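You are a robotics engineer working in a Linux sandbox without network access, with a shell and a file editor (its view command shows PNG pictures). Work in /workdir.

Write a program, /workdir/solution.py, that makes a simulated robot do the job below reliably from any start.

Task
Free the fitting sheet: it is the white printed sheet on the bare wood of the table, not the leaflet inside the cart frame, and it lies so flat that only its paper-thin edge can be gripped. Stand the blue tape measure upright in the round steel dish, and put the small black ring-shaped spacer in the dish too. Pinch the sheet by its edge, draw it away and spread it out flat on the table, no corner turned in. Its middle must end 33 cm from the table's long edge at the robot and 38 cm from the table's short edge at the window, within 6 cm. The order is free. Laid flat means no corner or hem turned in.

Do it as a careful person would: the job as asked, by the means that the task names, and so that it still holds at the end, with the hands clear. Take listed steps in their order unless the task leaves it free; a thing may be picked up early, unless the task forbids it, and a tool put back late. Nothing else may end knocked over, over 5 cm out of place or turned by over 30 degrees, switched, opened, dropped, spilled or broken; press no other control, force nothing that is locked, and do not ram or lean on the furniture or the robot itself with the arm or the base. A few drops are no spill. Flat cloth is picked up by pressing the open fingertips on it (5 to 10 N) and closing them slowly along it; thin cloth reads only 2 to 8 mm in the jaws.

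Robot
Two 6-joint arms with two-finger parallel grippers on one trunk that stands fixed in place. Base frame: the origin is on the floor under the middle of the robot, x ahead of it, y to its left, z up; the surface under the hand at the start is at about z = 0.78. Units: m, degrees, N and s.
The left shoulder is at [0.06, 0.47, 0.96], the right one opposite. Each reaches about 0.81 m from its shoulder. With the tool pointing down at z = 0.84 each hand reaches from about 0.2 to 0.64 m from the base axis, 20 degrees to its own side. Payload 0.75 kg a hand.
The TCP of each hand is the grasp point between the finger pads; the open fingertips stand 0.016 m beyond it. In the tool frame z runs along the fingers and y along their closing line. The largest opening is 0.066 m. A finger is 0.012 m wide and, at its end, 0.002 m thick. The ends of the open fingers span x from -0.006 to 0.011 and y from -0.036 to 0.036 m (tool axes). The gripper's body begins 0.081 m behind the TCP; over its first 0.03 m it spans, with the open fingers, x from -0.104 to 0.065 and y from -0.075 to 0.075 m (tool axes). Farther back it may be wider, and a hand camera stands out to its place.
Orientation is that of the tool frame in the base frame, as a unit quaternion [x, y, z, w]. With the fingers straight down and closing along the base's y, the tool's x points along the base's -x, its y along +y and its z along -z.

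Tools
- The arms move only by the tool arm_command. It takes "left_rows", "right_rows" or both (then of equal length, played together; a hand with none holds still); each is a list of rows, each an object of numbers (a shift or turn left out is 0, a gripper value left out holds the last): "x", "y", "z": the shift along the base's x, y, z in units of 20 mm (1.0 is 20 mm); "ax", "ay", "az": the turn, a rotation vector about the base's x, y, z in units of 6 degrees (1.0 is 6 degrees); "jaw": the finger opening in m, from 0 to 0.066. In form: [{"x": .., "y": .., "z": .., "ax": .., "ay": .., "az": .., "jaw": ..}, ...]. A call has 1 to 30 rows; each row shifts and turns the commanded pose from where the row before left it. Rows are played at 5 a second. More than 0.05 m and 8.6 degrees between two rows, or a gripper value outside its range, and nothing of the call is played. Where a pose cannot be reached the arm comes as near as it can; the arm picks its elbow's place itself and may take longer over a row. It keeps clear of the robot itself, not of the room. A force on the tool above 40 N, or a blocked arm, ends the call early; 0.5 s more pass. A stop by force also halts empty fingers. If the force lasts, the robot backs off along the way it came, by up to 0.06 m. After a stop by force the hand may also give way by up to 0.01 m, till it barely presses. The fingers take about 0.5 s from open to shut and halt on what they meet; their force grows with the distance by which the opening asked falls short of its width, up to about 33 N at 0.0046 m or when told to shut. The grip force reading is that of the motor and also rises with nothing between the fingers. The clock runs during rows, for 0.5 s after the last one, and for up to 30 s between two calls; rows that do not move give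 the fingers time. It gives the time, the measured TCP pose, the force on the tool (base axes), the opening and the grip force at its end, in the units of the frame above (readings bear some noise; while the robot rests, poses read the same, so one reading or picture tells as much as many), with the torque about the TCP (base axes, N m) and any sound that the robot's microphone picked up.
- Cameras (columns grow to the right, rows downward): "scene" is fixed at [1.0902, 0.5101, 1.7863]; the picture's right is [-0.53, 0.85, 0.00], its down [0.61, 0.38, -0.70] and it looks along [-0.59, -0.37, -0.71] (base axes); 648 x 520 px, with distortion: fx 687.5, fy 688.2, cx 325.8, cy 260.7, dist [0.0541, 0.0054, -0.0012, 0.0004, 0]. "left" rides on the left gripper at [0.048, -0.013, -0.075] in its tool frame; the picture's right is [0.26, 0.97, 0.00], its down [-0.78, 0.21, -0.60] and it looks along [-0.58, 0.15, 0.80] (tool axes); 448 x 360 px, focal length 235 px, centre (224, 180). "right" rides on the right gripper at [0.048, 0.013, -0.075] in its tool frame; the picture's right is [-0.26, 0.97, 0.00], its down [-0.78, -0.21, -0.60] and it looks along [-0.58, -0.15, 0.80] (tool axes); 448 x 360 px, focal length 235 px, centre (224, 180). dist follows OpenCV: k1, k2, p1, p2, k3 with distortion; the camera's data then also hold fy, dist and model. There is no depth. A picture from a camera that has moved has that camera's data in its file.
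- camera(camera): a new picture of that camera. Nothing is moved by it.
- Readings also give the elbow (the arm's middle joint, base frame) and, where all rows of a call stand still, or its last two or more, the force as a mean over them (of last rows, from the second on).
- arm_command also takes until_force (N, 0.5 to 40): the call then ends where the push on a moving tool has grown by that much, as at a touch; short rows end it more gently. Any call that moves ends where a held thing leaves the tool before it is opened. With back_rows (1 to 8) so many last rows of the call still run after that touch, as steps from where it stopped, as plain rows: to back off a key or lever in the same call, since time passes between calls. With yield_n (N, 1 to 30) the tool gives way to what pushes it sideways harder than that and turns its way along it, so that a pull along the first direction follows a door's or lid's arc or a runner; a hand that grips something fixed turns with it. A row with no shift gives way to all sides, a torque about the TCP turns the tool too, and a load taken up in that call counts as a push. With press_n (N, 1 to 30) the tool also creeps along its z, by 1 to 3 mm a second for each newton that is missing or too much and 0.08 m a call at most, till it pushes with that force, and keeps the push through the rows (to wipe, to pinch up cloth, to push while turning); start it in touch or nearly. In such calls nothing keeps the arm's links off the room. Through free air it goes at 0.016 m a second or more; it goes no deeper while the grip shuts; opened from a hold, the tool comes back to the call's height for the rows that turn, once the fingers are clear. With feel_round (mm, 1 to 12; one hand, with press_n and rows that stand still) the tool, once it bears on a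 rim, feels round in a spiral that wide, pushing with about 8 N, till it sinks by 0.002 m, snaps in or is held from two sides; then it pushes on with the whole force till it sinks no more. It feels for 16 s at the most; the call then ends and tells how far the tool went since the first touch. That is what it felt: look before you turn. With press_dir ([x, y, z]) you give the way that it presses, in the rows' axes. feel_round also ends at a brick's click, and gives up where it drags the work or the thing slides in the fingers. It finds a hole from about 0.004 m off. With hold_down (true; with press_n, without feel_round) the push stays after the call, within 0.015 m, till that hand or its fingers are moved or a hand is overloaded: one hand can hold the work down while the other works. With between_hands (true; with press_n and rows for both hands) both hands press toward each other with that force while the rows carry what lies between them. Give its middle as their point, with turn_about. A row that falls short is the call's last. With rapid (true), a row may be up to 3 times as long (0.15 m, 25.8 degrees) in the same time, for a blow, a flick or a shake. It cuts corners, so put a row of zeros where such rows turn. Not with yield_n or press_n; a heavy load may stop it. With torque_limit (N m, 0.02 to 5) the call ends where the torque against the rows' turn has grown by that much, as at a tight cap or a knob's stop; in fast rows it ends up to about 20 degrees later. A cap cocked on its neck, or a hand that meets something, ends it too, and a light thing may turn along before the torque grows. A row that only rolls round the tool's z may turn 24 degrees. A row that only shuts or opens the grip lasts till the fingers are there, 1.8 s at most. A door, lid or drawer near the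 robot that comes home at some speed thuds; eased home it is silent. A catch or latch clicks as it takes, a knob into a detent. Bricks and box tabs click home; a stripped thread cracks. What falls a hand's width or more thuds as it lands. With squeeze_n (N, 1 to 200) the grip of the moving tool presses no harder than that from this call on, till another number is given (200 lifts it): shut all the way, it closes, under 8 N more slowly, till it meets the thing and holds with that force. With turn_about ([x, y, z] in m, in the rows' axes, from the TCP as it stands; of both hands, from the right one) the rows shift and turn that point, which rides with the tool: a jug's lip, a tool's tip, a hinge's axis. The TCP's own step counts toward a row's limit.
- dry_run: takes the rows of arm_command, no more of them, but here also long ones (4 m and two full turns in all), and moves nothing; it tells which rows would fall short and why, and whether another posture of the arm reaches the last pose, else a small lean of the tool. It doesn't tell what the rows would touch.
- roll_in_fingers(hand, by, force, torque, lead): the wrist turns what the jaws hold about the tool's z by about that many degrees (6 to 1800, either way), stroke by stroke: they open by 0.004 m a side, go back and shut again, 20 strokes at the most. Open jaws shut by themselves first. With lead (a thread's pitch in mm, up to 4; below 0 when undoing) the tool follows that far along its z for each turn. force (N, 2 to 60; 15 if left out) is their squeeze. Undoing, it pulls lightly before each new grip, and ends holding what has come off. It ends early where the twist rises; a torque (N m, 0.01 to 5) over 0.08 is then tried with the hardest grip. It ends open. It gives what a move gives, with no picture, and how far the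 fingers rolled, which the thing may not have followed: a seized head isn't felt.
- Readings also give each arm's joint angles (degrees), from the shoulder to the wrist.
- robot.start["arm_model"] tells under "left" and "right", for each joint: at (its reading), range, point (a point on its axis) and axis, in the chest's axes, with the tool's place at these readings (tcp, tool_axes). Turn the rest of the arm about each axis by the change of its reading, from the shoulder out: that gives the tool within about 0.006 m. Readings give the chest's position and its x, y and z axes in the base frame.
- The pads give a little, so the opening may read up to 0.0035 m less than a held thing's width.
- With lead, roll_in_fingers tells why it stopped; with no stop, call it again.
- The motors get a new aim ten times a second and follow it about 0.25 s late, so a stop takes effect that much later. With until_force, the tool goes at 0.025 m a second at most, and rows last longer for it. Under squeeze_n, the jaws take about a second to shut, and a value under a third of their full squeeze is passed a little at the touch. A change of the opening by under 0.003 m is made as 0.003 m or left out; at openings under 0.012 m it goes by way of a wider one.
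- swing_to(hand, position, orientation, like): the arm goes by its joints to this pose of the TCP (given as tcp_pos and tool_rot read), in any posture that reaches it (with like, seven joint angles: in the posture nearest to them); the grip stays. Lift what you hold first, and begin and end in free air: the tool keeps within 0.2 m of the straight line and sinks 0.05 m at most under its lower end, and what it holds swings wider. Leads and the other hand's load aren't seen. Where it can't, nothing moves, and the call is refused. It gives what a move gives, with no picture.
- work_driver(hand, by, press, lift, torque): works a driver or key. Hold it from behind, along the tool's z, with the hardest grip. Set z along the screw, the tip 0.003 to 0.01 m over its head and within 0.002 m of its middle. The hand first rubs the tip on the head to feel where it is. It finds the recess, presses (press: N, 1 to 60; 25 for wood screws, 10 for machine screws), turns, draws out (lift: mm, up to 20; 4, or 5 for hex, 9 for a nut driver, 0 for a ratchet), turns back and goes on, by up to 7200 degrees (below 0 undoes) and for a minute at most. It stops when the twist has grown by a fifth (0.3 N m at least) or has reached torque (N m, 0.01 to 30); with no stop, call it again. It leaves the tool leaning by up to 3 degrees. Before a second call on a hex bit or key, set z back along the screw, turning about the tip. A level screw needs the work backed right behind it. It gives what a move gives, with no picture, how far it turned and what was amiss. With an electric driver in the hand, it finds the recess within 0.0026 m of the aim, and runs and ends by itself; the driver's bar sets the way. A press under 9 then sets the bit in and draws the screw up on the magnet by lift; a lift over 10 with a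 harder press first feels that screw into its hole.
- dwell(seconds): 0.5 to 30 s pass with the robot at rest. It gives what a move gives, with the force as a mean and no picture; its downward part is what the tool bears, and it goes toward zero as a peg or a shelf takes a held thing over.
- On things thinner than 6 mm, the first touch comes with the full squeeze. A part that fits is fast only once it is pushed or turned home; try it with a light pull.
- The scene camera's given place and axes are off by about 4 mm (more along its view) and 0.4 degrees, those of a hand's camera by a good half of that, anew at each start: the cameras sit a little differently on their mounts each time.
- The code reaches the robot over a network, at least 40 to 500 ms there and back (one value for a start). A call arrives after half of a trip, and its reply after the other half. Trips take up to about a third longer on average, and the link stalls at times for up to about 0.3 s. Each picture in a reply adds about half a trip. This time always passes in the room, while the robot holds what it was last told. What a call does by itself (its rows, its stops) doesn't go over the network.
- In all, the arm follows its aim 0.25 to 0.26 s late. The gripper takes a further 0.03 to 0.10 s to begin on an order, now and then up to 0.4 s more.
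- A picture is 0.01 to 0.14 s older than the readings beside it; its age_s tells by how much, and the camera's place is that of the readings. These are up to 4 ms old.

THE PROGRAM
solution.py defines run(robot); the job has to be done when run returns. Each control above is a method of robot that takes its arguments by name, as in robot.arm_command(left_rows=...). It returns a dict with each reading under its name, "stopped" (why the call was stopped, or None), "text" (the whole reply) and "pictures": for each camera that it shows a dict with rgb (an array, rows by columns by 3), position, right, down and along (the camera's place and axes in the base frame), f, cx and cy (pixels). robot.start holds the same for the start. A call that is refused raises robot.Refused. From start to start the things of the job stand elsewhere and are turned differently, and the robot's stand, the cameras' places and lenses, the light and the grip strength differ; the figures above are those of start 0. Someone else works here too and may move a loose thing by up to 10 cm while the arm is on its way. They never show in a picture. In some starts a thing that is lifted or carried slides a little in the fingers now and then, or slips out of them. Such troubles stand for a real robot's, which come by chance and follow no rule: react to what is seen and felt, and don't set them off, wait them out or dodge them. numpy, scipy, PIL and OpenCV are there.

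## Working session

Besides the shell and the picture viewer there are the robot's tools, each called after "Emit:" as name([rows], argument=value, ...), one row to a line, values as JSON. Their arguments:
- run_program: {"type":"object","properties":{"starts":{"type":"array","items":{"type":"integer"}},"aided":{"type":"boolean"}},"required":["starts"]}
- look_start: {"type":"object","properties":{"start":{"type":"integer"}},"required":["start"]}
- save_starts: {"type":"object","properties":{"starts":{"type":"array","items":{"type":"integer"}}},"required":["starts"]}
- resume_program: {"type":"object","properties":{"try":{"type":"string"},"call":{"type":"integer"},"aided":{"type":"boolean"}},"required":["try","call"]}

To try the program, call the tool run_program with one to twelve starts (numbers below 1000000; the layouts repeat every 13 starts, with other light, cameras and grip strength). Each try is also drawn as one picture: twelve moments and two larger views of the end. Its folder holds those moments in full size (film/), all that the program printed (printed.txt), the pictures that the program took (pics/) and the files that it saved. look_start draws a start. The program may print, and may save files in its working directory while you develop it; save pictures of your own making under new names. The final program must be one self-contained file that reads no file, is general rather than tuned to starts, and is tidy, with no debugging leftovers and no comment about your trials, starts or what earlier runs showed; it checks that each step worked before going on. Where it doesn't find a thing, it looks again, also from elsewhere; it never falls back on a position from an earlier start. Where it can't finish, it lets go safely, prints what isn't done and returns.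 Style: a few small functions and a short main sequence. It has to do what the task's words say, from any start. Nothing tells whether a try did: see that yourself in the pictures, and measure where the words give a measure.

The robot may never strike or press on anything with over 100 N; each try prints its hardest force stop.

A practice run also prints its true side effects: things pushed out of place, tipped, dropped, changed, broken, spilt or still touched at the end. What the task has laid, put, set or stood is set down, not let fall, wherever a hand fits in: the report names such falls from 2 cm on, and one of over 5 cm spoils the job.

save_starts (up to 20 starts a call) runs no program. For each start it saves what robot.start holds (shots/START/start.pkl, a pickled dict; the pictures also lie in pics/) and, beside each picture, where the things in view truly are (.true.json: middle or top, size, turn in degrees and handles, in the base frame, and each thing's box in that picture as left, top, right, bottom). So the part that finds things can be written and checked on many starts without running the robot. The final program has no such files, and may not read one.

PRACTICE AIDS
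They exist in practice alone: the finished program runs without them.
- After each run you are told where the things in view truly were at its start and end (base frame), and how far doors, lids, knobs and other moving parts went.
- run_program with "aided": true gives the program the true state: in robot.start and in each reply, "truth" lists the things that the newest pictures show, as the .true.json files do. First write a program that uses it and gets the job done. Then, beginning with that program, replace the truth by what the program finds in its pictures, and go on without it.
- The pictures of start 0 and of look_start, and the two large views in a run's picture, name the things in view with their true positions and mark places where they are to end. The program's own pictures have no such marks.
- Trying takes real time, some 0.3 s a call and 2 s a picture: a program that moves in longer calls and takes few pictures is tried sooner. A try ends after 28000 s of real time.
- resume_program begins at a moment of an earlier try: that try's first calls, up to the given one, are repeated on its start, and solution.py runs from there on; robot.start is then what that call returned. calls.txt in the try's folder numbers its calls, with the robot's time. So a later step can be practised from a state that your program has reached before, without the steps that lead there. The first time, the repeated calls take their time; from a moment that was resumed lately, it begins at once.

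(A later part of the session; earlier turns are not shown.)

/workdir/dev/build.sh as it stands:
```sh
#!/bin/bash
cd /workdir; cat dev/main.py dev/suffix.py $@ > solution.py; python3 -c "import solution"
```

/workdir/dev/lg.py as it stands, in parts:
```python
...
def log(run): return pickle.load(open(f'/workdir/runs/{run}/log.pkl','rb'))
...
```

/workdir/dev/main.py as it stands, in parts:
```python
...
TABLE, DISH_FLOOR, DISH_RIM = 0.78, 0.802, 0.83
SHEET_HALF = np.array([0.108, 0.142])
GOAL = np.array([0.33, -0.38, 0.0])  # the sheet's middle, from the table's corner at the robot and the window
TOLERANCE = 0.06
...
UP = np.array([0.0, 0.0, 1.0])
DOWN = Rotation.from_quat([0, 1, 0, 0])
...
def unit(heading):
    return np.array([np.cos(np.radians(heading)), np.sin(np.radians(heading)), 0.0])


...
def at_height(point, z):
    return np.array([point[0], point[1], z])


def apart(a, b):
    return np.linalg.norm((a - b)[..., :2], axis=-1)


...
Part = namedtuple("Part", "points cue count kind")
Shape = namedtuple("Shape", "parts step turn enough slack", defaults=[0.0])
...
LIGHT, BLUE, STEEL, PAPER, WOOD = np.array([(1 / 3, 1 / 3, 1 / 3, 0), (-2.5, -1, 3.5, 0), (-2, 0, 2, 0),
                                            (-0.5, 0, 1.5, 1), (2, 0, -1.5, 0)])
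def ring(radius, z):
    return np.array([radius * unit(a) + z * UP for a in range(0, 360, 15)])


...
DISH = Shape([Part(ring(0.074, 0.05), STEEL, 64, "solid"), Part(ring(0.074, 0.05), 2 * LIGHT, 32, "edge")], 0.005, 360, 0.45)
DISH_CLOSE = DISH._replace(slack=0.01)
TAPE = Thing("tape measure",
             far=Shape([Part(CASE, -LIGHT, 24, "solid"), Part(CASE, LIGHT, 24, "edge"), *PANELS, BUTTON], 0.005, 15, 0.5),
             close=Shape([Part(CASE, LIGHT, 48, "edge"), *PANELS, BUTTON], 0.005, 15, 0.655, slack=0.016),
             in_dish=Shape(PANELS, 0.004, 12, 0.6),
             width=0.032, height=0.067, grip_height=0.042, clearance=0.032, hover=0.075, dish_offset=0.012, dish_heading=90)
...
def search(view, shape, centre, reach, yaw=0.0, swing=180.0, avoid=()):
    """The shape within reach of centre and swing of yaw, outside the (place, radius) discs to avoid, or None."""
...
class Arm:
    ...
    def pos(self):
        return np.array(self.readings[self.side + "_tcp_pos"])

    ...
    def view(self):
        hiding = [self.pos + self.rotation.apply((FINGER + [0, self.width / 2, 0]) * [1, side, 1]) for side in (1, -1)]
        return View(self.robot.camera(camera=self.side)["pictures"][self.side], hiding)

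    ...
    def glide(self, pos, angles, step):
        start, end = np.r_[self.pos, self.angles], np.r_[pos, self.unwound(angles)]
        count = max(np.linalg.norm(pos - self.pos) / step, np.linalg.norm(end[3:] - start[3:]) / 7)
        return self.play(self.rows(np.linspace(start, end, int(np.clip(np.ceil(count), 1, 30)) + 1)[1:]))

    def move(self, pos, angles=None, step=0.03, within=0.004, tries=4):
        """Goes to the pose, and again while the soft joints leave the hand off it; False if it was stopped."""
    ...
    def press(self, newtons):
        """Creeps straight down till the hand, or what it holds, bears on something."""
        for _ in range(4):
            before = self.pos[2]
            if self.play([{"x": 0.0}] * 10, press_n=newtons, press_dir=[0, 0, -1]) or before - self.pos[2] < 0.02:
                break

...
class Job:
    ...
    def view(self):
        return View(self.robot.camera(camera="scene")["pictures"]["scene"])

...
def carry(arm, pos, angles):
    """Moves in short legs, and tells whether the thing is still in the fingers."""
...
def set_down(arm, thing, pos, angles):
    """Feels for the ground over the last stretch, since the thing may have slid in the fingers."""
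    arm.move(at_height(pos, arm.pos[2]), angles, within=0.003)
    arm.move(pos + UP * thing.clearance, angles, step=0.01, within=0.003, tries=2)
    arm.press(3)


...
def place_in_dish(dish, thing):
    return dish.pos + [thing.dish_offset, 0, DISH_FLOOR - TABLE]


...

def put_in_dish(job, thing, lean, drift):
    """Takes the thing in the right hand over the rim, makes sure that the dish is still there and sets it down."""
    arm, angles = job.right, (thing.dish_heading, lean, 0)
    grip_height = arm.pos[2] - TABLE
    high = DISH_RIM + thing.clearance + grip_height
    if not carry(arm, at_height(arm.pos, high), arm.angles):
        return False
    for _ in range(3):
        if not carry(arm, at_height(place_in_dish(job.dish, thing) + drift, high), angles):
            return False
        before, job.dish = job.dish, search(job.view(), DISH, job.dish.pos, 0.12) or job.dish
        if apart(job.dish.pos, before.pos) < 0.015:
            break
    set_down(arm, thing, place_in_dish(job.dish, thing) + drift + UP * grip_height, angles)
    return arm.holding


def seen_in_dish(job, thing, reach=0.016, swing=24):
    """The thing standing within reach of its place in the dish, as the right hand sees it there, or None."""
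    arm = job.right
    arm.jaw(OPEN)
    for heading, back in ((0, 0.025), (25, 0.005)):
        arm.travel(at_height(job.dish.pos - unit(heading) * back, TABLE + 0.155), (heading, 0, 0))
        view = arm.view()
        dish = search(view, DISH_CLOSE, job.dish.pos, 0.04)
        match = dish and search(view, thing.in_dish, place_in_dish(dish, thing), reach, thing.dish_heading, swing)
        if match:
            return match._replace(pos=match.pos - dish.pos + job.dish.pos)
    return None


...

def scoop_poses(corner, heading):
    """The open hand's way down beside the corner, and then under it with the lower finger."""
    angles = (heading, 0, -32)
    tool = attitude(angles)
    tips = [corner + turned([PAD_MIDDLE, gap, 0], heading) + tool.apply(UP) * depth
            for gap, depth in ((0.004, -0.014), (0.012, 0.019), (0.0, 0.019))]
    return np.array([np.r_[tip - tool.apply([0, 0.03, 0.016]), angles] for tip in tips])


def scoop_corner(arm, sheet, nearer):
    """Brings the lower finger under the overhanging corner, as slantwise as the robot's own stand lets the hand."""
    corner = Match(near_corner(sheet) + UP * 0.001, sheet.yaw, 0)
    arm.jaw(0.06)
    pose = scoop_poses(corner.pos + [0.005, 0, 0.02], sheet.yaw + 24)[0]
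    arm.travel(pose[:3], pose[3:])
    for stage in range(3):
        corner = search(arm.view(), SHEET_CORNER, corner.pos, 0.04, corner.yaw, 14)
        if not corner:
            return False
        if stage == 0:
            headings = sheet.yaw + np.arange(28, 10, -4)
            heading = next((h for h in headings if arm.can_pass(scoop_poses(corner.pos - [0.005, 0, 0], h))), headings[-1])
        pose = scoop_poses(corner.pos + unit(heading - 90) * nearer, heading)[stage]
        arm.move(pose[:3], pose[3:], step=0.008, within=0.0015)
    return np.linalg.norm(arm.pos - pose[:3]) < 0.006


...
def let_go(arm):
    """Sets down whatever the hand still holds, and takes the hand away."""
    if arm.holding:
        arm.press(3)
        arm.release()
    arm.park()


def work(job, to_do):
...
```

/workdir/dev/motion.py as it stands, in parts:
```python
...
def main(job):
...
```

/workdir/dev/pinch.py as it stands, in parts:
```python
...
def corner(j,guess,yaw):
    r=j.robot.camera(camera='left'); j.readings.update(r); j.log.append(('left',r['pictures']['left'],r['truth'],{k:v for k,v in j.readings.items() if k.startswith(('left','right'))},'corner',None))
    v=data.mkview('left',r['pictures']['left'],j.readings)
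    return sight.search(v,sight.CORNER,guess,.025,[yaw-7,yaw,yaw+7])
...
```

```bash
cd /workdir && python3 - <<'E'
p='dev/main.py'; s=open(p).read()
def rep(a,b):
    global s
    assert s.count(a)==1,(s.count(a),a)
    s=s.replace(a,b)
a=s.index("def put_in_dish("); b=s.index("def seen_in_dish(")
s=s[:a]+'''def put_in_dish(job, thing, lean, drift):
    """Brings the held thing up beside the dish, makes sure that the dish is still there and sets the thing in it."""
    arm, angles = job.right, (thing.dish_heading, lean, 0)
    grip_height = arm.pos[2] - TABLE
    high = DISH_RIM + thing.clearance + grip_height
    if not carry(arm, at_height(arm.pos, high), arm.angles):
        return False
    for _ in range(3):
        if not carry(arm, at_height(place_in_dish(job.dish, thing) + drift + BESIDE_DISH, high), angles):
            return False
        before, job.dish = job.dish, search(job.view(), DISH, job.dish.pos, 0.12) or job.dish
        if apart(job.dish.pos, before.pos) < 0.015:
            break
    place = place_in_dish(job.dish, thing) + drift + UP * grip_height
    arm.glide(at_height(place, high), angles, 0.023)
    return set_down(arm, thing, place, angles)


'''+s[b:]
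rep('''    arm.move(at_height(pos, arm.pos[2]), angles, within=0.003)
    arm.move(pos + UP * thing.clearance, angles, step=0.01, within=0.003, tries=2)
    arm.press(3)
''','''    if arm.holding:
        arm.move(pos + UP * thing.clearance, angles, step=0.01, within=0.003)
    if arm.holding:
        arm.press(3)
    return arm.holding
''')
rep('''        dish = search(view, DISH_CLOSE, job.dish.pos, 0.04)
        match = dish and search(view, thing.in_dish,''','''        dish = search(view, DISH_CLOSE, job.dish.pos, 0.04)
        if not dish or thing is TAPE and search(view, TAPE_ON_ITS_SIDE, place_in_dish(dish, thing), 0.05):
            continue
        match = search(view, thing.in_dish,''')
rep('''DISH_CLOSE = DISH._replace(slack=0.01)
''','''DISH_CLOSE = DISH._replace(slack=0.01)
TAPE_ON_ITS_SIDE = Shape([Part(ring(0.0278, 0.032), BLUE, 28, "solid")], 0.004, 360, 0.8)
''')
rep('''SHEET_HALF = np.array([0.108, 0.142])
''','''BESIDE_DISH = np.array([0.0, 0.115, 0.0])
SHEET_HALF = np.array([0.108, 0.142])
''')
rep("def scoop_poses(corner, heading):","def scoop_poses(corner, heading, nearer=0.0):")
rep("((0.004, -0.014), (0.012, 0.019), (0.0, 0.019))","((0.006, -0.014), (0.018, 0.019), (-nearer, 0.019))")
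rep("scoop_poses(corner.pos + unit(heading - 90) * nearer, heading)[stage]","scoop_poses(corner.pos, heading, nearer)[stage]")
open(p,'w').write(s)
E
dev/build.sh
```

```text
(no output)
```

Emit:
run_program(starts=[114,2006,2000,2007,2008,2009,2010,2011], aided=true)

```text
start 114: the program ran to its end; ended at 411 s after 295 calls; force stops 0; side effects: tape measure was let fall 2 cm into its place; picture: runs/083_start114/film.png
truly, at the start (base frame, m): tape measure middle [0.307, 0.281, 0.814], turned 45.0 degrees; parts dish top [0.38, -0.09, 0.802], turned 90.0 degrees; wheel spacer middle [0.513, 0.054, 0.791], turned 73.0 degrees; wheel fitting sheet middle [0.415, 0.185, 0.78], its own corners [[0.533, 0.051, 0.78], [0.513, 0.334, 0.78], [0.297, 0.319, 0.78], [0.317, 0.036, 0.78]], 100% lying open; assembly table right end top [0.61, 0.19, 0.78], turned 90.0 degrees; steel parts dish middle [0.38, -0.09, 0.809], turned 90.0 degrees; lock nut middle [0.513, -0.168, 0.849], turned 90.0 degrees; tow handle middle [0.762, 0.45, 0.793], turned 90.0 degrees
truly, at the end (base frame, m): tape measure middle [0.403, -0.091, 0.836], turned -83.0 degrees; wheel spacer middle [0.353, -0.086, 0.813], turned 0.0 degrees; wheel fitting sheet middle [0.576, 0.211, 0.78], its own corners [[0.707, 0.09, 0.78], [0.658, 0.37, 0.78], [0.446, 0.332, 0.78], [0.494, 0.053, 0.78]], 100% lying open; assembly table right end top [0.61, 0.19, 0.78], turned 90.0 degrees; steel parts dish middle [0.381, -0.095, 0.809], turned 92.0 degrees; lock nut middle [0.513, -0.168, 0.849], turned 90.0 degrees
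dri+ hov+ gra+ set+ pas hov+ gra+ set+ put+ see+ sto dri+ hov+ gra+ set+ pas hov hov hov hov hov+ gra+ set+ put+ see+ sto see+ see+ sur+ sli sur+ bri+ sco+ pin+ dra lie+ stops 0

start 2006: the program ran to its end; ended at 277 s after 226 calls; force stops 0; side effects: none; picture: runs/083_start2006/film.png
truly, at the start (base frame, m): tape measure middle [0.485, 0.204, 0.814], turned 78.0 degrees; parts dish top [0.38, -0.09, 0.802], turned 90.0 degrees; wheel spacer middle [0.473, 0.061, 0.791], turned 145.0 degrees; wheel fitting sheet middle [0.415, 0.185, 0.78], its own corners [[0.533, 0.051, 0.78], [0.513, 0.334, 0.78], [0.297, 0.319, 0.78], [0.317, 0.036, 0.78]], 100% lying open; assembly table right end top [0.61, 0.19, 0.78], turned 90.0 degrees; steel parts dish middle [0.38, -0.09, 0.809], turned 90.0 degrees; lock nut middle [0.512, -0.168, 0.849], turned 90.0 degrees
truly, at the end (base frame, m): tape measure middle [0.392, -0.092, 0.836], turned 85.0 degrees; parts dish top [0.38, -0.09, 0.802], turned 90.0 degrees; wheel spacer middle [0.343, -0.089, 0.813], turned 87.0 degrees; wheel fitting sheet middle [0.58, 0.197, 0.78], its own corners [[0.694, 0.059, 0.78], [0.683, 0.343, 0.78], [0.467, 0.334, 0.78], [0.478, 0.05, 0.78]], 100% lying open; assembly table right end top [0.61, 0.19, 0.78], turned 90.0 degrees; steel parts dish middle [0.38, -0.09, 0.809], turned 90.0 degrees; lock nut middle [0.512, -0.168, 0.849], turned 90.0 degrees
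dri+ hov+ gra+ set+ pas hov+ gra+ set+ put+ see+ sto dri+ hov+ gra+ set+ pas hov+ gra+ set+ put+ see+ sto see+ see+ sur+ sli sur+ bri+ sco+ pin+ dra lie+ stops 0

start 2000: the program ran to its end; ended at 227 s after 191 calls; force stops 0; side effects: none; picture: runs/083_start2000/film.png
truly, at the start (base frame, m): tape measure middle [0.435, 0.221, 0.814], turned 177.0 degrees; parts dish top [0.38, -0.14, 0.802], turned 90.0 degrees; wheel spacer middle [0.332, 0.072, 0.791], turned 63.0 degrees; wheel fitting sheet middle [0.415, 0.135, 0.78], its own corners [[0.533, 0.001, 0.78], [0.513, 0.284, 0.78], [0.297, 0.269, 0.78], [0.317, -0.014, 0.78]], 100% lying open; assembly table right end top [0.61, 0.14, 0.78], turned 90.0 degrees; steel parts dish middle [0.38, -0.14, 0.809], turned 90.0 degrees; lock nut middle [0.513, -0.218, 0.849], turned 90.0 degrees
truly, at the end (base frame, m): tape measure middle [0.395, -0.142, 0.836], turned 90.0 degrees; wheel spacer middle [0.348, -0.135, 0.813], turned 20.0 degrees; wheel fitting sheet middle [0.585, 0.158, 0.78], its own corners [[0.705, 0.027, 0.78], [0.68, 0.309, 0.78], [0.465, 0.29, 0.78], [0.49, 0.007, 0.78]], 100% lying open; assembly table right end top [0.61, 0.14, 0.78], turned 90.0 degrees; steel parts dish middle [0.38, -0.14, 0.809], turned 90.0 degrees; lock nut middle [0.513, -0.218, 0.849], turned 90.0 degrees
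dri+ hov+ gra+ set+ put+ see+ sto dri+ hov+ gra+ set+ pas hov+ gra+ set+ put+ see+ sto see+ see+ sur+ sli sur+ bri+ sco+ pin+ dra lie+ stops 0

start 2007: the program ran to its end; ended at 248 s after 197 calls; force stops 0; side effects: none; picture: runs/083_start2007/film.png
truly, at the start (base frame, m): tape measure middle [0.333, 0.233, 0.814], turned 15.0 degrees; parts dish top [0.38, -0.14, 0.802], turned 90.0 degrees; wheel spacer middle [0.479, 0.004, 0.791], turned -67.0 degrees; wheel fitting sheet middle [0.415, 0.135, 0.78], its own corners [[0.533, 0.001, 0.78], [0.513, 0.284, 0.78], [0.297, 0.269, 0.78], [0.317, -0.014, 0.78]], 100% lying open; assembly table right end top [0.61, 0.14, 0.78], turned 90.0 degrees; steel parts dish middle [0.38, -0.14, 0.809], turned 90.0 degrees; lock nut middle [0.512, -0.218, 0.849], turned 90.0 degrees; tow handle middle [0.763, 0.4, 0.793], turned 90.0 degrees
truly, at the end (base frame, m): tape measure middle [0.392, -0.142, 0.836], turned -93.0 degrees; parts dish top [0.38, -0.14, 0.802], turned 90.0 degrees; wheel fitting sheet middle [0.584, 0.151, 0.78], its own corners [[0.704, 0.018, 0.78], [0.68, 0.301, 0.78], [0.464, 0.283, 0.78], [0.489, 0.0, 0.78]], 100% lying open; assembly table right end top [0.61, 0.14, 0.78], turned 90.0 degrees; steel parts dish middle [0.38, -0.14, 0.809], turned 90.0 degrees; lock nut middle [0.512, -0.218, 0.849], turned 90.0 degrees
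dri+ hov+ gra+ set+ put+ see+ sto dri+ hov+ gra+ set+ pas hov+ gra+ set+ put+ see+ sto see+ see+ sur+ sli sur+ bri+ sco+ pin+ dra lie+ stops 0

start 2008: the program ran to its end; ended at 241 s after 205 calls; force stops 0; side effects: none; picture: runs/083_start2008/film.png
truly, at the start (base frame, m): tape measure middle [0.367, 0.173, 0.814], turned 39.0 degrees; parts dish top [0.38, -0.14, 0.802], turned 90.0 degrees; wheel spacer middle [0.377, 0.079, 0.791], turned 33.0 degrees; wheel fitting sheet middle [0.415, 0.135, 0.78], its own corners [[0.533, 0.001, 0.78], [0.513, 0.284, 0.78], [0.297, 0.269, 0.78], [0.317, -0.014, 0.78]], 100% lying open; assembly table right end top [0.61, 0.14, 0.78], turned 90.0 degrees; steel parts dish middle [0.38, -0.14, 0.809], turned 90.0 degrees; lock nut middle [0.512, -0.218, 0.849], turned 90.0 degrees; tow handle middle [0.763, 0.4, 0.793], turned 90.0 degrees
truly, at the end (base frame, m): tape measure middle [0.389, -0.138, 0.836], turned -89.0 degrees; wheel spacer middle [0.331, -0.146, 0.813], turned -25.0 degrees; wheel fitting sheet middle [0.581, 0.147, 0.78], its own corners [[0.696, 0.01, 0.78], [0.682, 0.294, 0.78], [0.466, 0.283, 0.78], [0.48, 0.0, 0.78]], 100% lying open; assembly table right end top [0.61, 0.14, 0.78], turned 90.0 degrees; steel parts dish middle [0.373, -0.144, 0.809], turned 90.0 degrees; lock nut middle [0.512, -0.218, 0.849], turned 90.0 degrees
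dri+ hov+ gra+ set+ put+ see+ sto dri+ hov+ gra+ set+ pas hov+ gra+ set+ put+ see+ sto see+ see+ sur+ sli sur+ bri+ sco+ pin+ dra lie+ stops 0

start 2009: the program ran to its end; ended at 265 s after 241 calls; force stops 0; side effects: none; picture: runs/083_start2009/film.png
truly, at the start (base frame, m): tape measure middle [0.456, 0.156, 0.814], turned 43.0 degrees; parts dish top [0.38, -0.14, 0.802], turned 90.0 degrees; wheel spacer middle [0.474, 0.057, 0.791], turned -69.0 degrees; wheel fitting sheet middle [0.415, 0.135, 0.78], its own corners [[0.533, 0.001, 0.78], [0.513, 0.284, 0.78], [0.297, 0.269, 0.78], [0.317, -0.014, 0.78]], 100% lying open; assembly table right end top [0.61, 0.14, 0.78], turned 90.0 degrees; steel parts dish middle [0.38, -0.14, 0.809], turned 90.0 degrees; lock nut middle [0.512, -0.218, 0.849], turned 90.0 degrees
truly, at the end (base frame, m): tape measure middle [0.396, -0.126, 0.836], turned -95.0 degrees; parts dish top [0.379, -0.141, 0.802], turned 90.0 degrees; wheel spacer middle [0.343, -0.145, 0.813], turned -131.0 degrees; wheel fitting sheet middle [0.575, 0.153, 0.78], its own corners [[0.694, 0.02, 0.78], [0.672, 0.303, 0.78], [0.456, 0.286, 0.78], [0.478, 0.003, 0.78]], 100% lying open; assembly table right end top [0.61, 0.14, 0.78], turned 90.0 degrees; steel parts dish middle [0.379, -0.141, 0.809], turned 90.0 degrees; lock nut middle [0.512, -0.218, 0.849], turned 90.0 degrees
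dri+ hov+ gra+ set+ pas hov+ gra+ set+ put+ see+ sto dri+ hov+ gra+ set+ pas hov+ gra+ set+ put+ see+ sto see+ see+ sur+ sli sur+ bri+ sco+ pin+ dra lie+ stops 0

start 2010: the program ran to its end; ended at 244 s after 197 calls; force stops 0; side effects: none; picture: runs/083_start2010/film.png
truly, at the start (base frame, m): tape measure middle [0.332, 0.044, 0.814], turned -81.0 degrees; parts dish top [0.38, -0.19, 0.802], turned 90.0 degrees; wheel spacer middle [0.429, 0.102, 0.791], turned 131.0 degrees; wheel fitting sheet middle [0.415, 0.085, 0.78], its own corners [[0.533, -0.049, 0.78], [0.513, 0.234, 0.78], [0.297, 0.219, 0.78], [0.317, -0.064, 0.78]], 100% lying open; assembly table right end top [0.61, 0.09, 0.78], turned 90.0 degrees; steel parts dish middle [0.38, -0.19, 0.809], turned 90.0 degrees; lock nut middle [0.512, -0.268, 0.849], turned 90.0 degrees
truly, at the end (base frame, m): tape measure middle [0.393, -0.19, 0.836], turned -93.0 degrees; parts dish top [0.38, -0.19, 0.802], turned 90.0 degrees; wheel spacer middle [0.352, -0.187, 0.813], turned 66.0 degrees; wheel fitting sheet middle [0.581, 0.106, 0.78], its own corners [[0.696, -0.031, 0.78], [0.682, 0.253, 0.78], [0.466, 0.242, 0.78], [0.48, -0.042, 0.78]], 100% lying open; assembly table right end top [0.61, 0.09, 0.78], turned 90.0 degrees; steel parts dish middle [0.38, -0.19, 0.809], turned 90.0 degrees; lock nut middle [0.512, -0.268, 0.849], turned 90.0 degrees
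dri+ hov+ gra+ set+ put+ see+ sto dri+ hov+ gra+ set+ pas hov+ gra+ set+ put+ see+ sto see+ see+ sur+ sli sur+ bri+ sco+ pin+ dra lie+ stops 0

start 2011: the program ran to its end; ended at 218 s after 171 calls; force stops 0; side effects: tape measure tipped; tape measure was dropped, not set down; tape measure was let fall 5 cm into its place; picture: runs/083_start2011/film.png
truly, at the start (base frame, m): tape measure middle [0.349, 0.247, 0.814], turned -165.0 degrees; parts dish top [0.38, -0.14, 0.802], turned 90.0 degrees; wheel spacer middle [0.364, 0.129, 0.791], turned -128.0 degrees; wheel fitting sheet middle [0.415, 0.135, 0.78], its own corners [[0.533, 0.001, 0.78], [0.513, 0.284, 0.78], [0.297, 0.269, 0.78], [0.317, -0.014, 0.78]], 100% lying open; assembly table right end top [0.61, 0.14, 0.78], turned 90.0 degrees; steel parts dish middle [0.38, -0.14, 0.809], turned 90.0 degrees; lock nut middle [0.513, -0.218, 0.849], turned 90.0 degrees; tow handle middle [0.762, 0.4, 0.793], turned 90.0 degrees
truly, at the end (base frame, m): tape measure middle [0.421, 0.026, 0.796], turned 129.0 degrees; parts dish top [0.38, -0.14, 0.802], turned 90.0 degrees; wheel spacer middle [0.346, -0.138, 0.813], turned 154.0 degrees; wheel fitting sheet middle [0.414, 0.137, 0.78], its own corners [[0.532, 0.003, 0.78], [0.512, 0.287, 0.78], [0.297, 0.271, 0.78], [0.317, -0.012, 0.78]], 100% lying open; assembly table right end top [0.61, 0.14, 0.78], turned 90.0 degrees; steel parts dish middle [0.38, -0.14, 0.809], turned 90.0 degrees; lock nut middle [0.513, -0.218, 0.849], turned 90.0 degrees
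Not done: the tape measure is not seen standing in the dish.
Not done: the sheet is not seen flat at its place.
dri+ hov+ gra+ set+ put+ see+ sto dri+ hov+ gra+ set+ pas hov+ gra+ put- hov hov hov hov hov hov sto see+ see stops 1
```

```bash
cd /workdir && cat > dev/cv.py <<'E'
import sys; sys.path.insert(0,'/workdir/dev')
from lg import *
r,side,nm,a,b=sys.argv[1:6]; L=log(r); nm={'t':'tape measure','w':'wheel spacer'}[nm]
for c in L['calls'][int(a)-1:int(b)]:
    if c['k']=='camera': continue
    t=c['truth'][nm]; q=M.Rotation.from_quat(c['rd'][side+'_tool_rot']); A=(q*M.DOWN.inv()).as_euler('ZYX',degrees=True)*[1,-1,1]
    print(c['n'],'%.1f'%c['rd']['time'],'/'.join(c['by'][2:4]),np.round(c['rd'][side+'_tcp_pos'],3).tolist(),A.round().astype(int).tolist(),c['rd'][side+'_grip_width'],c['rd'][side+'_grasp_force'],t['centre'],t['tilt'],t.get('turn',t.get('yaw')),c['truth']['steel parts dish']['centre'][:2])
E
grep -E 'grasp|put_in|STOP|set_down' runs/083_start2011/events.txt | tail -6 | cut -c1-200;  sed -n '/<pass_on/,$p' runs/083_start114/events.txt | sed -n '/>stow tape/,/<stow/p' | sed -n '/<pass_on/,$p' | cut -c1-120 | head -60; grep -E 'put_in' runs/083_start2008/events.txt
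```

```text
82 102 <set_down True [0.355, 0.027, 0.82] 0.032
95 117 >grasp right tape measure
102 125 <grasp True [0.357, 0.024, 0.827] 0.0316
102 125 >put_in_dish tape measure
105 130 STOP stopped in row 4 (right hand): the held thing left the tool; the commanded pose is now the measured one [0.3949, -0.0258, 0.9188] [-2.3, -1.0, 1.0] [-0.05, -0.04, 0.0]
105 130 <put_in_dish False
125 169 <pass_on None [0.298, 0.08, 0.837] 0.0318
131 177 see 33 DISH [0.381, -0.099] 0 0.7 
132 177 see 34 SHEET [0.416, 0.184] 5 0.56 
133 177 see 35 tape measure [0.305, 0.058] 84 0.59 
133 177 >hover right tape measure
138 186 see 36 tape measure@close [0.289, 0.087, 0.771] -112 0.63 NO
138 186 <hover None [0.302, 0.012, 0.89] 0.0659
142 191 see 37 tape measure [0.479, 0.444] 116 0.53 
142 191 >hover left tape measure
147 201 see 38 tape measure@close [0.487, 0.477, 0.779] 132 0.52 NO
147 201 <hover None [0.459, 0.486, 0.889] 0.0659
151 208 see 39 tape measure [0.348, -0.003] 132 0.57 
151 208 >hover right tape measure
158 219 see 40 tape measure@close [0.32, 0.037, 0.786] -66 0.69 
164 226 see 41 tape measure@close [0.304, 0.055, 0.791] 98 0.72 
171 233 see 42 tape measure@close [0.287, 0.059, 0.79] 96 0.62 NO
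171 233 <hover None [0.309, 0.008, 0.903] 0.0659
175 238 see 43 tape measure [0.305, 0.058] 89 0.58 
175 238 >hover right tape measure
179 245 see 44 tape measure@close [0.285, 0.091, 0.767] -107 0.62 NO
179 245 <hover None [0.306, 0.014, 0.893] 0.0659
183 250 see 45 tape measure [0.301, 0.037] 140 0.54 
183 250 >hover right tape measure
188 260 see 46 tape measure@close [0.296, 0.075, 0.774] 55 0.75 
195 270 see 47 tape measure@close [0.296, 0.08, 0.777] -125 0.74 
195 270 <hover True [0.27, 0.036, 0.886] 0.0659
195 270 >grasp right tape measure
198 274 see 48 tape measure@close [0.292, 0.078, 0.779] -127 0.72 
201 277 see 49 tape measure@close [0.289, 0.076, 0.78] -127 0.73 
203 280 <grasp True [0.287, 0.076, 0.823] 0.0317
203 280 >put_in_dish tape measure
211 290 see 50 DISH [0.381, -0.099] 0 0.58 
212 292 >set_down right tape measure
214 296 <set_down True [0.396, -0.094, 0.871] 0.0317
214 296 <put_in_dish True
217 301 >seen_in_dish tape measure
221 307 see 51 DISH_CLOSE [0.382, -0.092, 0.779] 0 0.73 
221 307 see 51 TAPE_ON_ITS_SIDE [0.377, -0.091] 0 0.57 NO
221 307 see 51 tape measure@dish [0.402, -0.086] 93 0.91 
221 307 <seen_in_dish True
221 307 <stow None
34 37 >put_in_dish spacer
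44 51 <put_in_dish True
111 131 >put_in_dish tape measure
121 144 <put_in_dish True
```

```bash
cd /workdir && python3 dev/cv.py 083_start2011 right t 101 107; echo; python3 dev/cv.py 083_start114 left t 112 127; python3 dev/cv.py 083_start114 right t 203 217; echo; python3 dev/cv.py 083_start2008 right t 111 123; python3 dev/lg.py 083_start114:35,36,40,41,42,44,46,47
```

```text
101 123.5 move/grasp [0.357, 0.022, 0.827] [63, 20, 0] 0.066 0.2 [0.356, 0.027, 0.814] 1 59.0 [0.38, -0.14]
102 124.8 grasp/g [0.357, 0.024, 0.827] [63, 20, 0] 0.0316 32.8 [0.358, 0.026, 0.814] 1 60.0 [0.38, -0.14]
103 126.4 move/carry [0.355, 0.023, 0.879] [63, 18, 0] 0.0316 33.7 [0.353, 0.02, 0.832] 1 61.0 [0.38, -0.14]
104 127.5 move/carry [0.356, 0.026, 0.91] [63, 20, 0] 0.0316 33.1 [0.356, 0.025, 0.862] 2 61.0 [0.38, -0.14]
105 129.7 move/carry [0.395, -0.026, 0.919] [90, 22, 1] 0.0 23.7 [0.421, 0.026, 0.796] 90 129.0 [0.38, -0.14]
106 131.1 release/stow [0.395, -0.026, 0.919] [90, 22, 1] 0.054 0.0 [0.421, 0.026, 0.796] 90 129.0 [0.38, -0.14]
107 132.6 move/release [0.394, -0.047, 0.958] [90, 21, 2] 0.054 0.1 [0.421, 0.026, 0.796] 90 129.0 [0.38, -0.14]

112 149.0 move/grasp [0.267, 0.271, 0.868] [43, 20, 1] 0.0659 0.0 [0.307, 0.281, 0.814] 0 45.0 [0.381, -0.095]
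114 151.0 move/grasp [0.281, 0.279, 0.85] [45, 20, 0] 0.0659 0.1 [0.307, 0.281, 0.814] 0 45.0 [0.381, -0.095]
116 153.0 move/grasp [0.291, 0.285, 0.823] [46, 20, 0] 0.0659 0.0 [0.307, 0.281, 0.814] 0 45.0 [0.381, -0.095]
117 154.4 grasp/g [0.291, 0.285, 0.823] [45, 20, 0] 0.0322 30.1 [0.307, 0.282, 0.814] 0 43.0 [0.381, -0.095]
118 155.9 move/carry [0.286, 0.291, 0.851] [44, 20, 2] 0.032 28.9 [0.304, 0.29, 0.843] 2 43.0 [0.381, -0.095]
119 157.0 move/carry [0.292, 0.285, 0.865] [45, 20, 0] 0.032 29.1 [0.31, 0.283, 0.858] 1 43.0 [0.381, -0.095]
120 159.4 move/carry [0.294, 0.218, 0.865] [-8, 18, -1] 0.0318 29.4 [0.308, 0.204, 0.856] 3 -10.0 [0.381, -0.095]
121 161.8 move/carry [0.296, 0.148, 0.871] [-61, 20, -2] 0.0318 29.4 [0.298, 0.129, 0.856] 5 -64.0 [0.381, -0.095]
122 164.3 move/carry [0.301, 0.082, 0.864] [-115, 21, -1] 0.0318 29.0 [0.293, 0.069, 0.843] 8 -116.0 [0.381, -0.095]
123 165.3 move/set_down [0.3, 0.078, 0.859] [-116, 20, 0] 0.0318 29.1 [0.291, 0.065, 0.838] 9 -117.0 [0.381, -0.095]
124 166.3 move/set_down [0.298, 0.081, 0.854] [-116, 20, 0] 0.0318 28.8 [0.289, 0.068, 0.833] 9 -117.0 [0.381, -0.095]
125 169.1 set_down/g [0.298, 0.08, 0.837] [-116, 20, 0] 0.0318 29.0 [0.289, 0.067, 0.817] 8 -118.0 [0.381, -0.095]
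126 170.6 release/stow [0.298, 0.08, 0.837] [-116, 20, 1] 0.0539 0.1 [0.294, 0.07, 0.813] 1 -124.0 [0.381, -0.095]
127 172.4 move/release [0.301, 0.103, 0.873] [-115, 19, -2] 0.0539 0.1 [0.294, 0.07, 0.814] 1 -123.0 [0.381, -0.095]
203 280.1 grasp/g [0.287, 0.076, 0.823] [54, 20, 0] 0.0317 30.5 [0.294, 0.071, 0.814] 1 -123.0 [0.381, -0.095]
204 282.0 move/carry [0.286, 0.074, 0.87] [54, 17, -1] 0.0317 29.8 [0.292, 0.068, 0.861] 3 -123.0 [0.381, -0.095]
205 283.2 move/carry [0.287, 0.078, 0.904] [54, 20, 0] 0.0317 29.4 [0.294, 0.073, 0.895] 0 -123.0 [0.381, -0.095]
206 284.8 move/carry [0.341, 0.051, 0.911] [71, 21, 2] 0.0317 30.2 [0.346, 0.047, 0.902] 2 -105.0 [0.381, -0.095]
207 285.8 move/carry [0.343, 0.049, 0.91] [72, 21, 0] 0.0317 30.1 [0.348, 0.045, 0.901] 1 -104.0 [0.381, -0.095]
208 286.9 move/carry [0.34, 0.05, 0.908] [72, 20, 0] 0.0317 30.5 [0.346, 0.045, 0.899] 1 -104.0 [0.381, -0.095]
209 288.5 move/carry [0.391, 0.021, 0.918] [90, 21, 0] 0.0317 29.8 [0.395, 0.017, 0.911] 3 -86.0 [0.381, -0.095]
210 289.5 move/carry [0.392, 0.02, 0.905] [90, 20, 0] 0.0317 30.1 [0.396, 0.016, 0.897] 2 -86.0 [0.381, -0.095]
212 292.1 put_in_dish/g [0.395, -0.094, 0.889] [90, 19, 1] 0.0317 30.0 [0.398, -0.097, 0.881] 2 -86.0 [0.381, -0.095]
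213 293.4 move/set_down [0.395, -0.096, 0.879] [90, 20, 0] 0.0317 29.9 [0.398, -0.099, 0.87] 2 -87.0 [0.381, -0.095]
214 296.2 set_down/g [0.396, -0.094, 0.871] [90, 22, -2] 0.0317 30.5 [0.399, -0.096, 0.863] 4 -87.0 [0.381, -0.095]
215 298.0 release/stow [0.395, -0.094, 0.871] [90, 22, -2] 0.0538 0.2 [0.403, -0.091, 0.836] 0 -83.0 [0.381, -0.095]
216 299.6 move/release [0.392, -0.114, 0.911] [90, 21, -1] 0.0538 0.0 [0.403, -0.091, 0.836] 0 -83.0 [0.381, -0.095]
217 301.0 move/release [0.393, -0.118, 0.925] [90, 21, -1] 0.0538 0.0 [0.403, -0.091, 0.836] 0 -83.0 [0.381, -0.095]

111 130.9 grasp/g [0.348, 0.019, 0.816] [59, 20, 0] 0.0317 27.9 [0.345, 0.029, 0.814] 1 -120.0 [0.373, -0.144]
112 132.5 move/carry [0.346, 0.016, 0.869] [59, 17, 0] 0.0317 27.6 [0.344, 0.026, 0.866] 3 -120.0 [0.373, -0.144]
113 133.5 move/carry [0.349, 0.021, 0.897] [59, 20, 0] 0.0317 28.1 [0.346, 0.03, 0.895] 1 -120.0 [0.373, -0.144]
114 135.2 move/carry [0.382, -0.024, 0.905] [89, 22, 2] 0.0317 28.2 [0.38, -0.016, 0.901] 0 -90.0 [0.373, -0.144]
115 136.0 move/carry [0.385, -0.025, 0.903] [90, 21, 0] 0.0317 27.3 [0.383, -0.017, 0.9] 2 -89.0 [0.373, -0.144]
117 138.2 put_in_dish/g [0.382, -0.14, 0.903] [90, 20, 0] 0.0317 27.9 [0.382, -0.134, 0.899] 3 -89.0 [0.373, -0.144]
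118 139.8 move/set_down [0.385, -0.142, 0.888] [91, 22, -2] 0.0317 28.0 [0.385, -0.136, 0.883] 4 -90.0 [0.373, -0.144]
119 140.8 move/set_down [0.382, -0.144, 0.866] [90, 20, 0] 0.0317 28.3 [0.381, -0.138, 0.861] 3 -90.0 [0.373, -0.144]
120 141.6 move/set_down [0.384, -0.142, 0.868] [90, 20, 0] 0.0317 28.1 [0.383, -0.136, 0.864] 3 -90.0 [0.373, -0.144]
121 144.2 set_down/g [0.386, -0.14, 0.852] [90, 20, 0] 0.0317 28.1 [0.386, -0.134, 0.848] 3 -89.0 [0.373, -0.144]
122 146.8 release/stow [0.386, -0.141, 0.851] [90, 20, 0] 0.0535 0.1 [0.389, -0.138, 0.836] 0 -89.0 [0.373, -0.144]
123 148.2 move/release [0.382, -0.161, 0.892] [90, 19, 1] 0.0535 0.0 [0.389, -0.138, 0.836] 0 -89.0 [0.373, -0.144]
```

View /workdir/view/a.png

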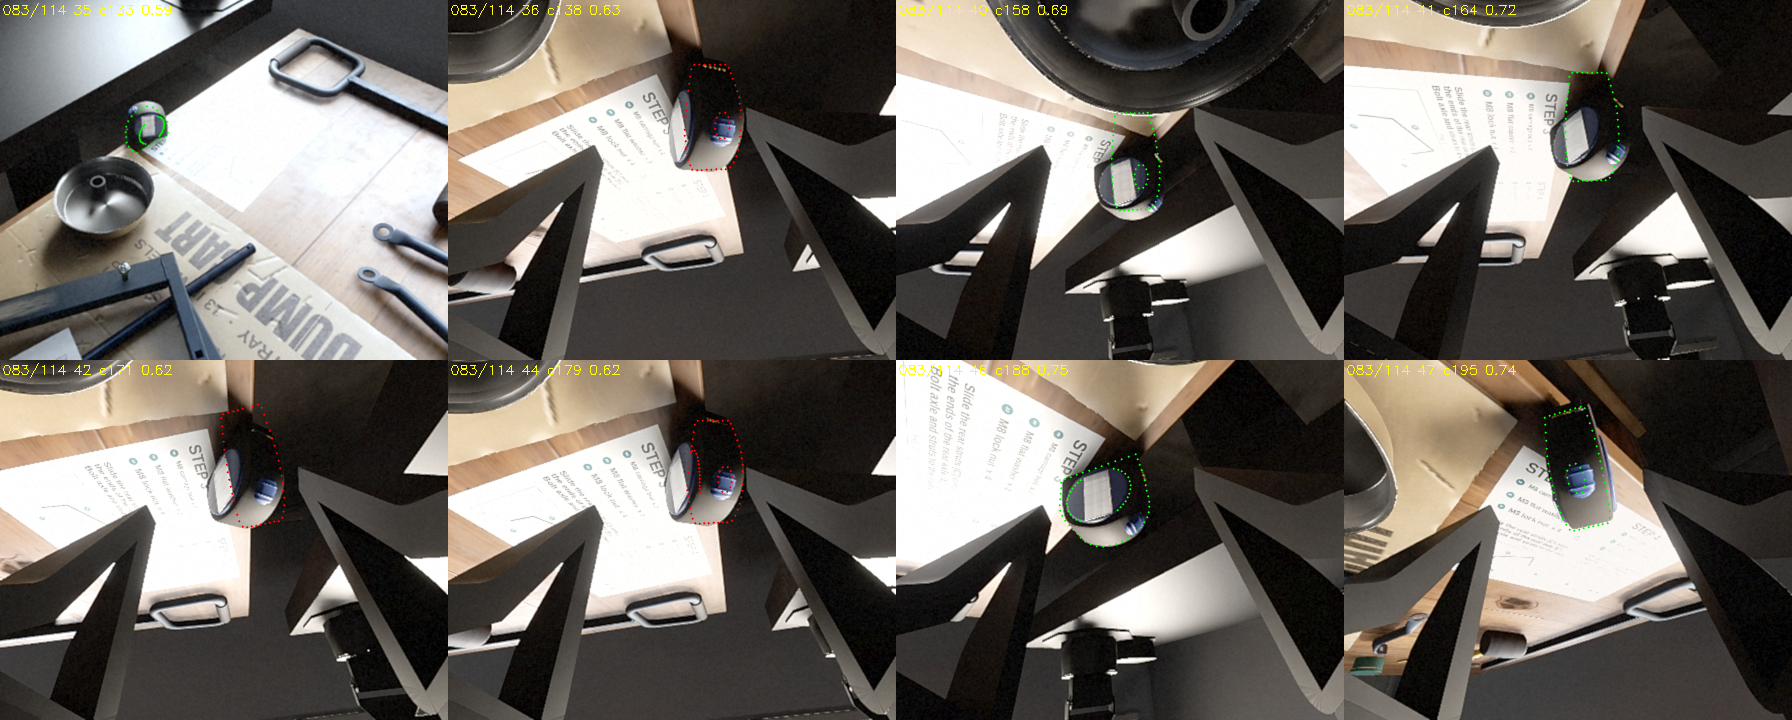

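```bash
cd /workdir && grep ' SHEET ' runs/083_start114/events.txt | head; cat > dev/t37.py <<'E'
import sys,os; sys.path.insert(0,'/workdir/dev')
from lg import *
R=[]
for r in sys.argv[1:]:
    L=log(r); E=L['events']
    for i,e in enumerate(E):
        if e[2]!='>pass_on': continue
        side,nm=e[3],e[4]; full={'tape measure':'tape measure','spacer':'wheel spacer'}[nm]
        end=next(x for x in E[i:] if x[2]=='<pass_on'); c=L['calls'][end[0]-1]
        if c['rd'][side+'_grip_width']<.012: continue
        far=[x for x in E[:i] if x[2]=='see' and x[4]==nm][-1][5]; h=max(k for k in range(i) if E[k][2]=='<hover'); close=E[h-1][5][:2]
        d=np.clip(np.array(close)-far,-.02,.02); t=np.array(L['calls'][end[0]+1]['truth'][full]['centre'][:2]); e2=t-c['rd'][side+'_tcp_pos'][:2]
        s=round((L['calls'][8]['truth']['wheel fitting sheet']['centre'][1]-.135)/.05)*.05
        R.append([*e2,*(e2+d),t[0],t[1]-s,nm[0]=='t',L['calls'][end[0]+1]['truth'][full]['tilt']])
R=np.array(R); np.set_printoptions(precision=3,suppress=True,linewidth=150)
for k in (0,1):
    Q=R[R[:,6]==k][:,:6]; print(k,len(Q),'mean',Q.mean(0),'sd',Q.std(0),'\n min',Q.min(0),'max',Q.max(0))
E
python3 dev/t37.py $(ls runs | grep -E '^0(7[1237]|8[123])'); grep -h -m1 ' SHEET' runs/0{72,73,77,81,82,83}_*/events.txt | awk '{print $NF=="NO"?$(NF-1):$NF}' | sort | head -8 | tr '\n' ' '
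```

```text
3 6 see 0 SHEET [0.621, 0.261] -6 0.48 NO
7 11 see 1 SHEET [0.387, 0.171] 8 0.73 
19 26 see 8 SHEET [0.388, 0.149] 2 0.51 NO
57 74 see 16 SHEET [0.418, 0.185] 5 0.5 NO
100 130 see 27 SHEET [0.429, 0.188] -3 0.49 NO
132 177 see 34 SHEET [0.416, 0.184] 5 0.56 
227 314 see 54 SHEET [0.415, 0.184] 6 0.55 
243 342 see 56 SHEET [0.352, 0.192] 3 0.72 
270 375 see 65 SHEET [0.359, 0.187] 5 0.77 
273 378 see 66 SHEET [0.365, 0.191] 0 0.8 
0 27 mean [ 0.001 -0.002  0.001 -0.002  0.34   0.03 ] sd [0.004 0.009 0.006 0.006 0.013 0.006] 
 min [-0.01  -0.027 -0.011 -0.013  0.308  0.013] max [0.007 0.009 0.016 0.012 0.35  0.04 ]
1 38 mean [-0.001 -0.002 -0.002 -0.003  0.341  0.032] sd [0.003 0.007 0.01  0.009 0.015 0.008] 
 min [-0.009 -0.013 -0.024 -0.016  0.294  0.018] max [0.006 0.015 0.013 0.021 0.358 0.05 ]
0.48 0.48 0.48 0.72 0.72 0.73 0.78 0.79 
```

```bash
cd /workdir && cat > dev/t38.py <<'E'
import sys,os; sys.path.insert(0,'/workdir/dev')
from lg import *
R=[]
for r in sys.argv[1:]:
    L=log(r); E=L['events']; C=L['calls']
    for i,e in enumerate(E):
        if e[2]!='>set_down': continue
        side,nm=e[3],e[4]; full={'tape measure':'tape measure','spacer':'wheel spacer'}[nm]
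        n=next(x for x in E[i:] if x[2]=='<set_down')[0]
        if C[n-1]['rd'][side+'_grip_width']<.012: continue
        P=[k for k in range(e[0],n) if C[k]['by'][1]=='press']
        pr=[round((C[k-1]['rd'][side+'_tcp_pos'][2]-C[k]['rd'][side+'_tcp_pos'][2])*1000) for k in P]
        t0,t1=C[n-1]['truth'][full],C[n+1]['truth'][full]
        R.append((round((t0['centre'][2]-t1['centre'][2])*1000),r[:3]+'/'+r[9:],side[0]+nm[0],'dish' if t1['centre'][1]<-.07 else 'tab',pr,t0['tilt'],C[n-1]['rd'][side+'_contact_force']))
R.sort(key=lambda x:-x[0]); print(len(R),np.percentile([x[0] for x in R],[25,50,75,90]))
for x in R[:16]+R[60:140:12]: print(*x)
E
python3 dev/t38.py $(ls runs | grep -E '^0(7[237]|8[123])')
```

```text
Traceback (most recent call last):
  File "/workdir/dev/t38.py", line 8, in <module>
    side,nm=e[3],e[4]; full={'tape measure':'tape measure','spacer':'wheel spacer'}[nm]
                 ~^^^
IndexError: tuple index out of range
```

```bash
cd /workdir && sed -i "s/side,nm=e\[3\],e\[4\]; full={'tape measure':'tape measure','spacer':'wheel spacer'}\[nm\]/side=e[3]; full=nm='tape measure' if C[e[0]-1]['rd'][side+'_grip_width']>.027 else 'wheel spacer'/" dev/t38.py && python3 dev/t38.py $(ls runs | grep -E '^0(7[237]|8[123])')
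```

```text
130 [ 0.   1.   4.  12.1]
27 083/114 rt dish [8] 4 [5.1, 3.5, 2.2]
19 073/1002 rw dish [1] 1 [-5.6, -6.2, 7.1]
19 082/2002 rt dish [12] 1 [4.4, 2.8, 4.0]
18 082/2006 lt tab [19] 2 [1.5, -2.4, 4.1]
17 073/1003 lw tab [7] 8 [2.5, -3.9, 5.4]
17 082/2006 rt dish [15] 1 [4.0, 3.2, 4.7]
16 077/1010 rt dish [15] 1 [2.8, 1.4, 3.7]
16 082/2003 rt dish [13] 2 [2.7, 2.6, 2.9]
15 077/1012 rt dish [15] 3 [4.2, 2.5, 5.0]
15 081/1001 rt dish [15] 0 [4.0, 3.1, 5.1]
14 083/2000 rt dish [16] 2 [4.1, 3.0, 3.7]
13 077/1009 rt dish [16] 0 [1.9, 1.6, 5.1]
13 083/2006 lt tab [18] 2 [2.3, -3.9, 3.3]
12 082/2005 rt dish [15] 2 [2.5, 0.8, 3.3]
12 083/2008 rt dish [16] 3 [1.9, 1.8, 4.4]
12 083/2010 rt dish [14] 1 [1.9, 0.2, 3.8]
1 077/1007 rw dish [12] 4 [-3.5, -2.4, 11.6]
1 083/2006 lw tab [18] 3 [0.7, -2.3, 9.1]
0 072/113 rw dish [19] 1 [0.4, 1.7, 6.7]
0 073/1006 rt dish [16] 1 [0.9, -0.3, 8.5]
0 081/114 lw tab [17] 2 [-4.5, 5.2, 12.2]
0 082/2003 lw tab [22, 0] 0 [1.5, -1.4, 9.0]
```

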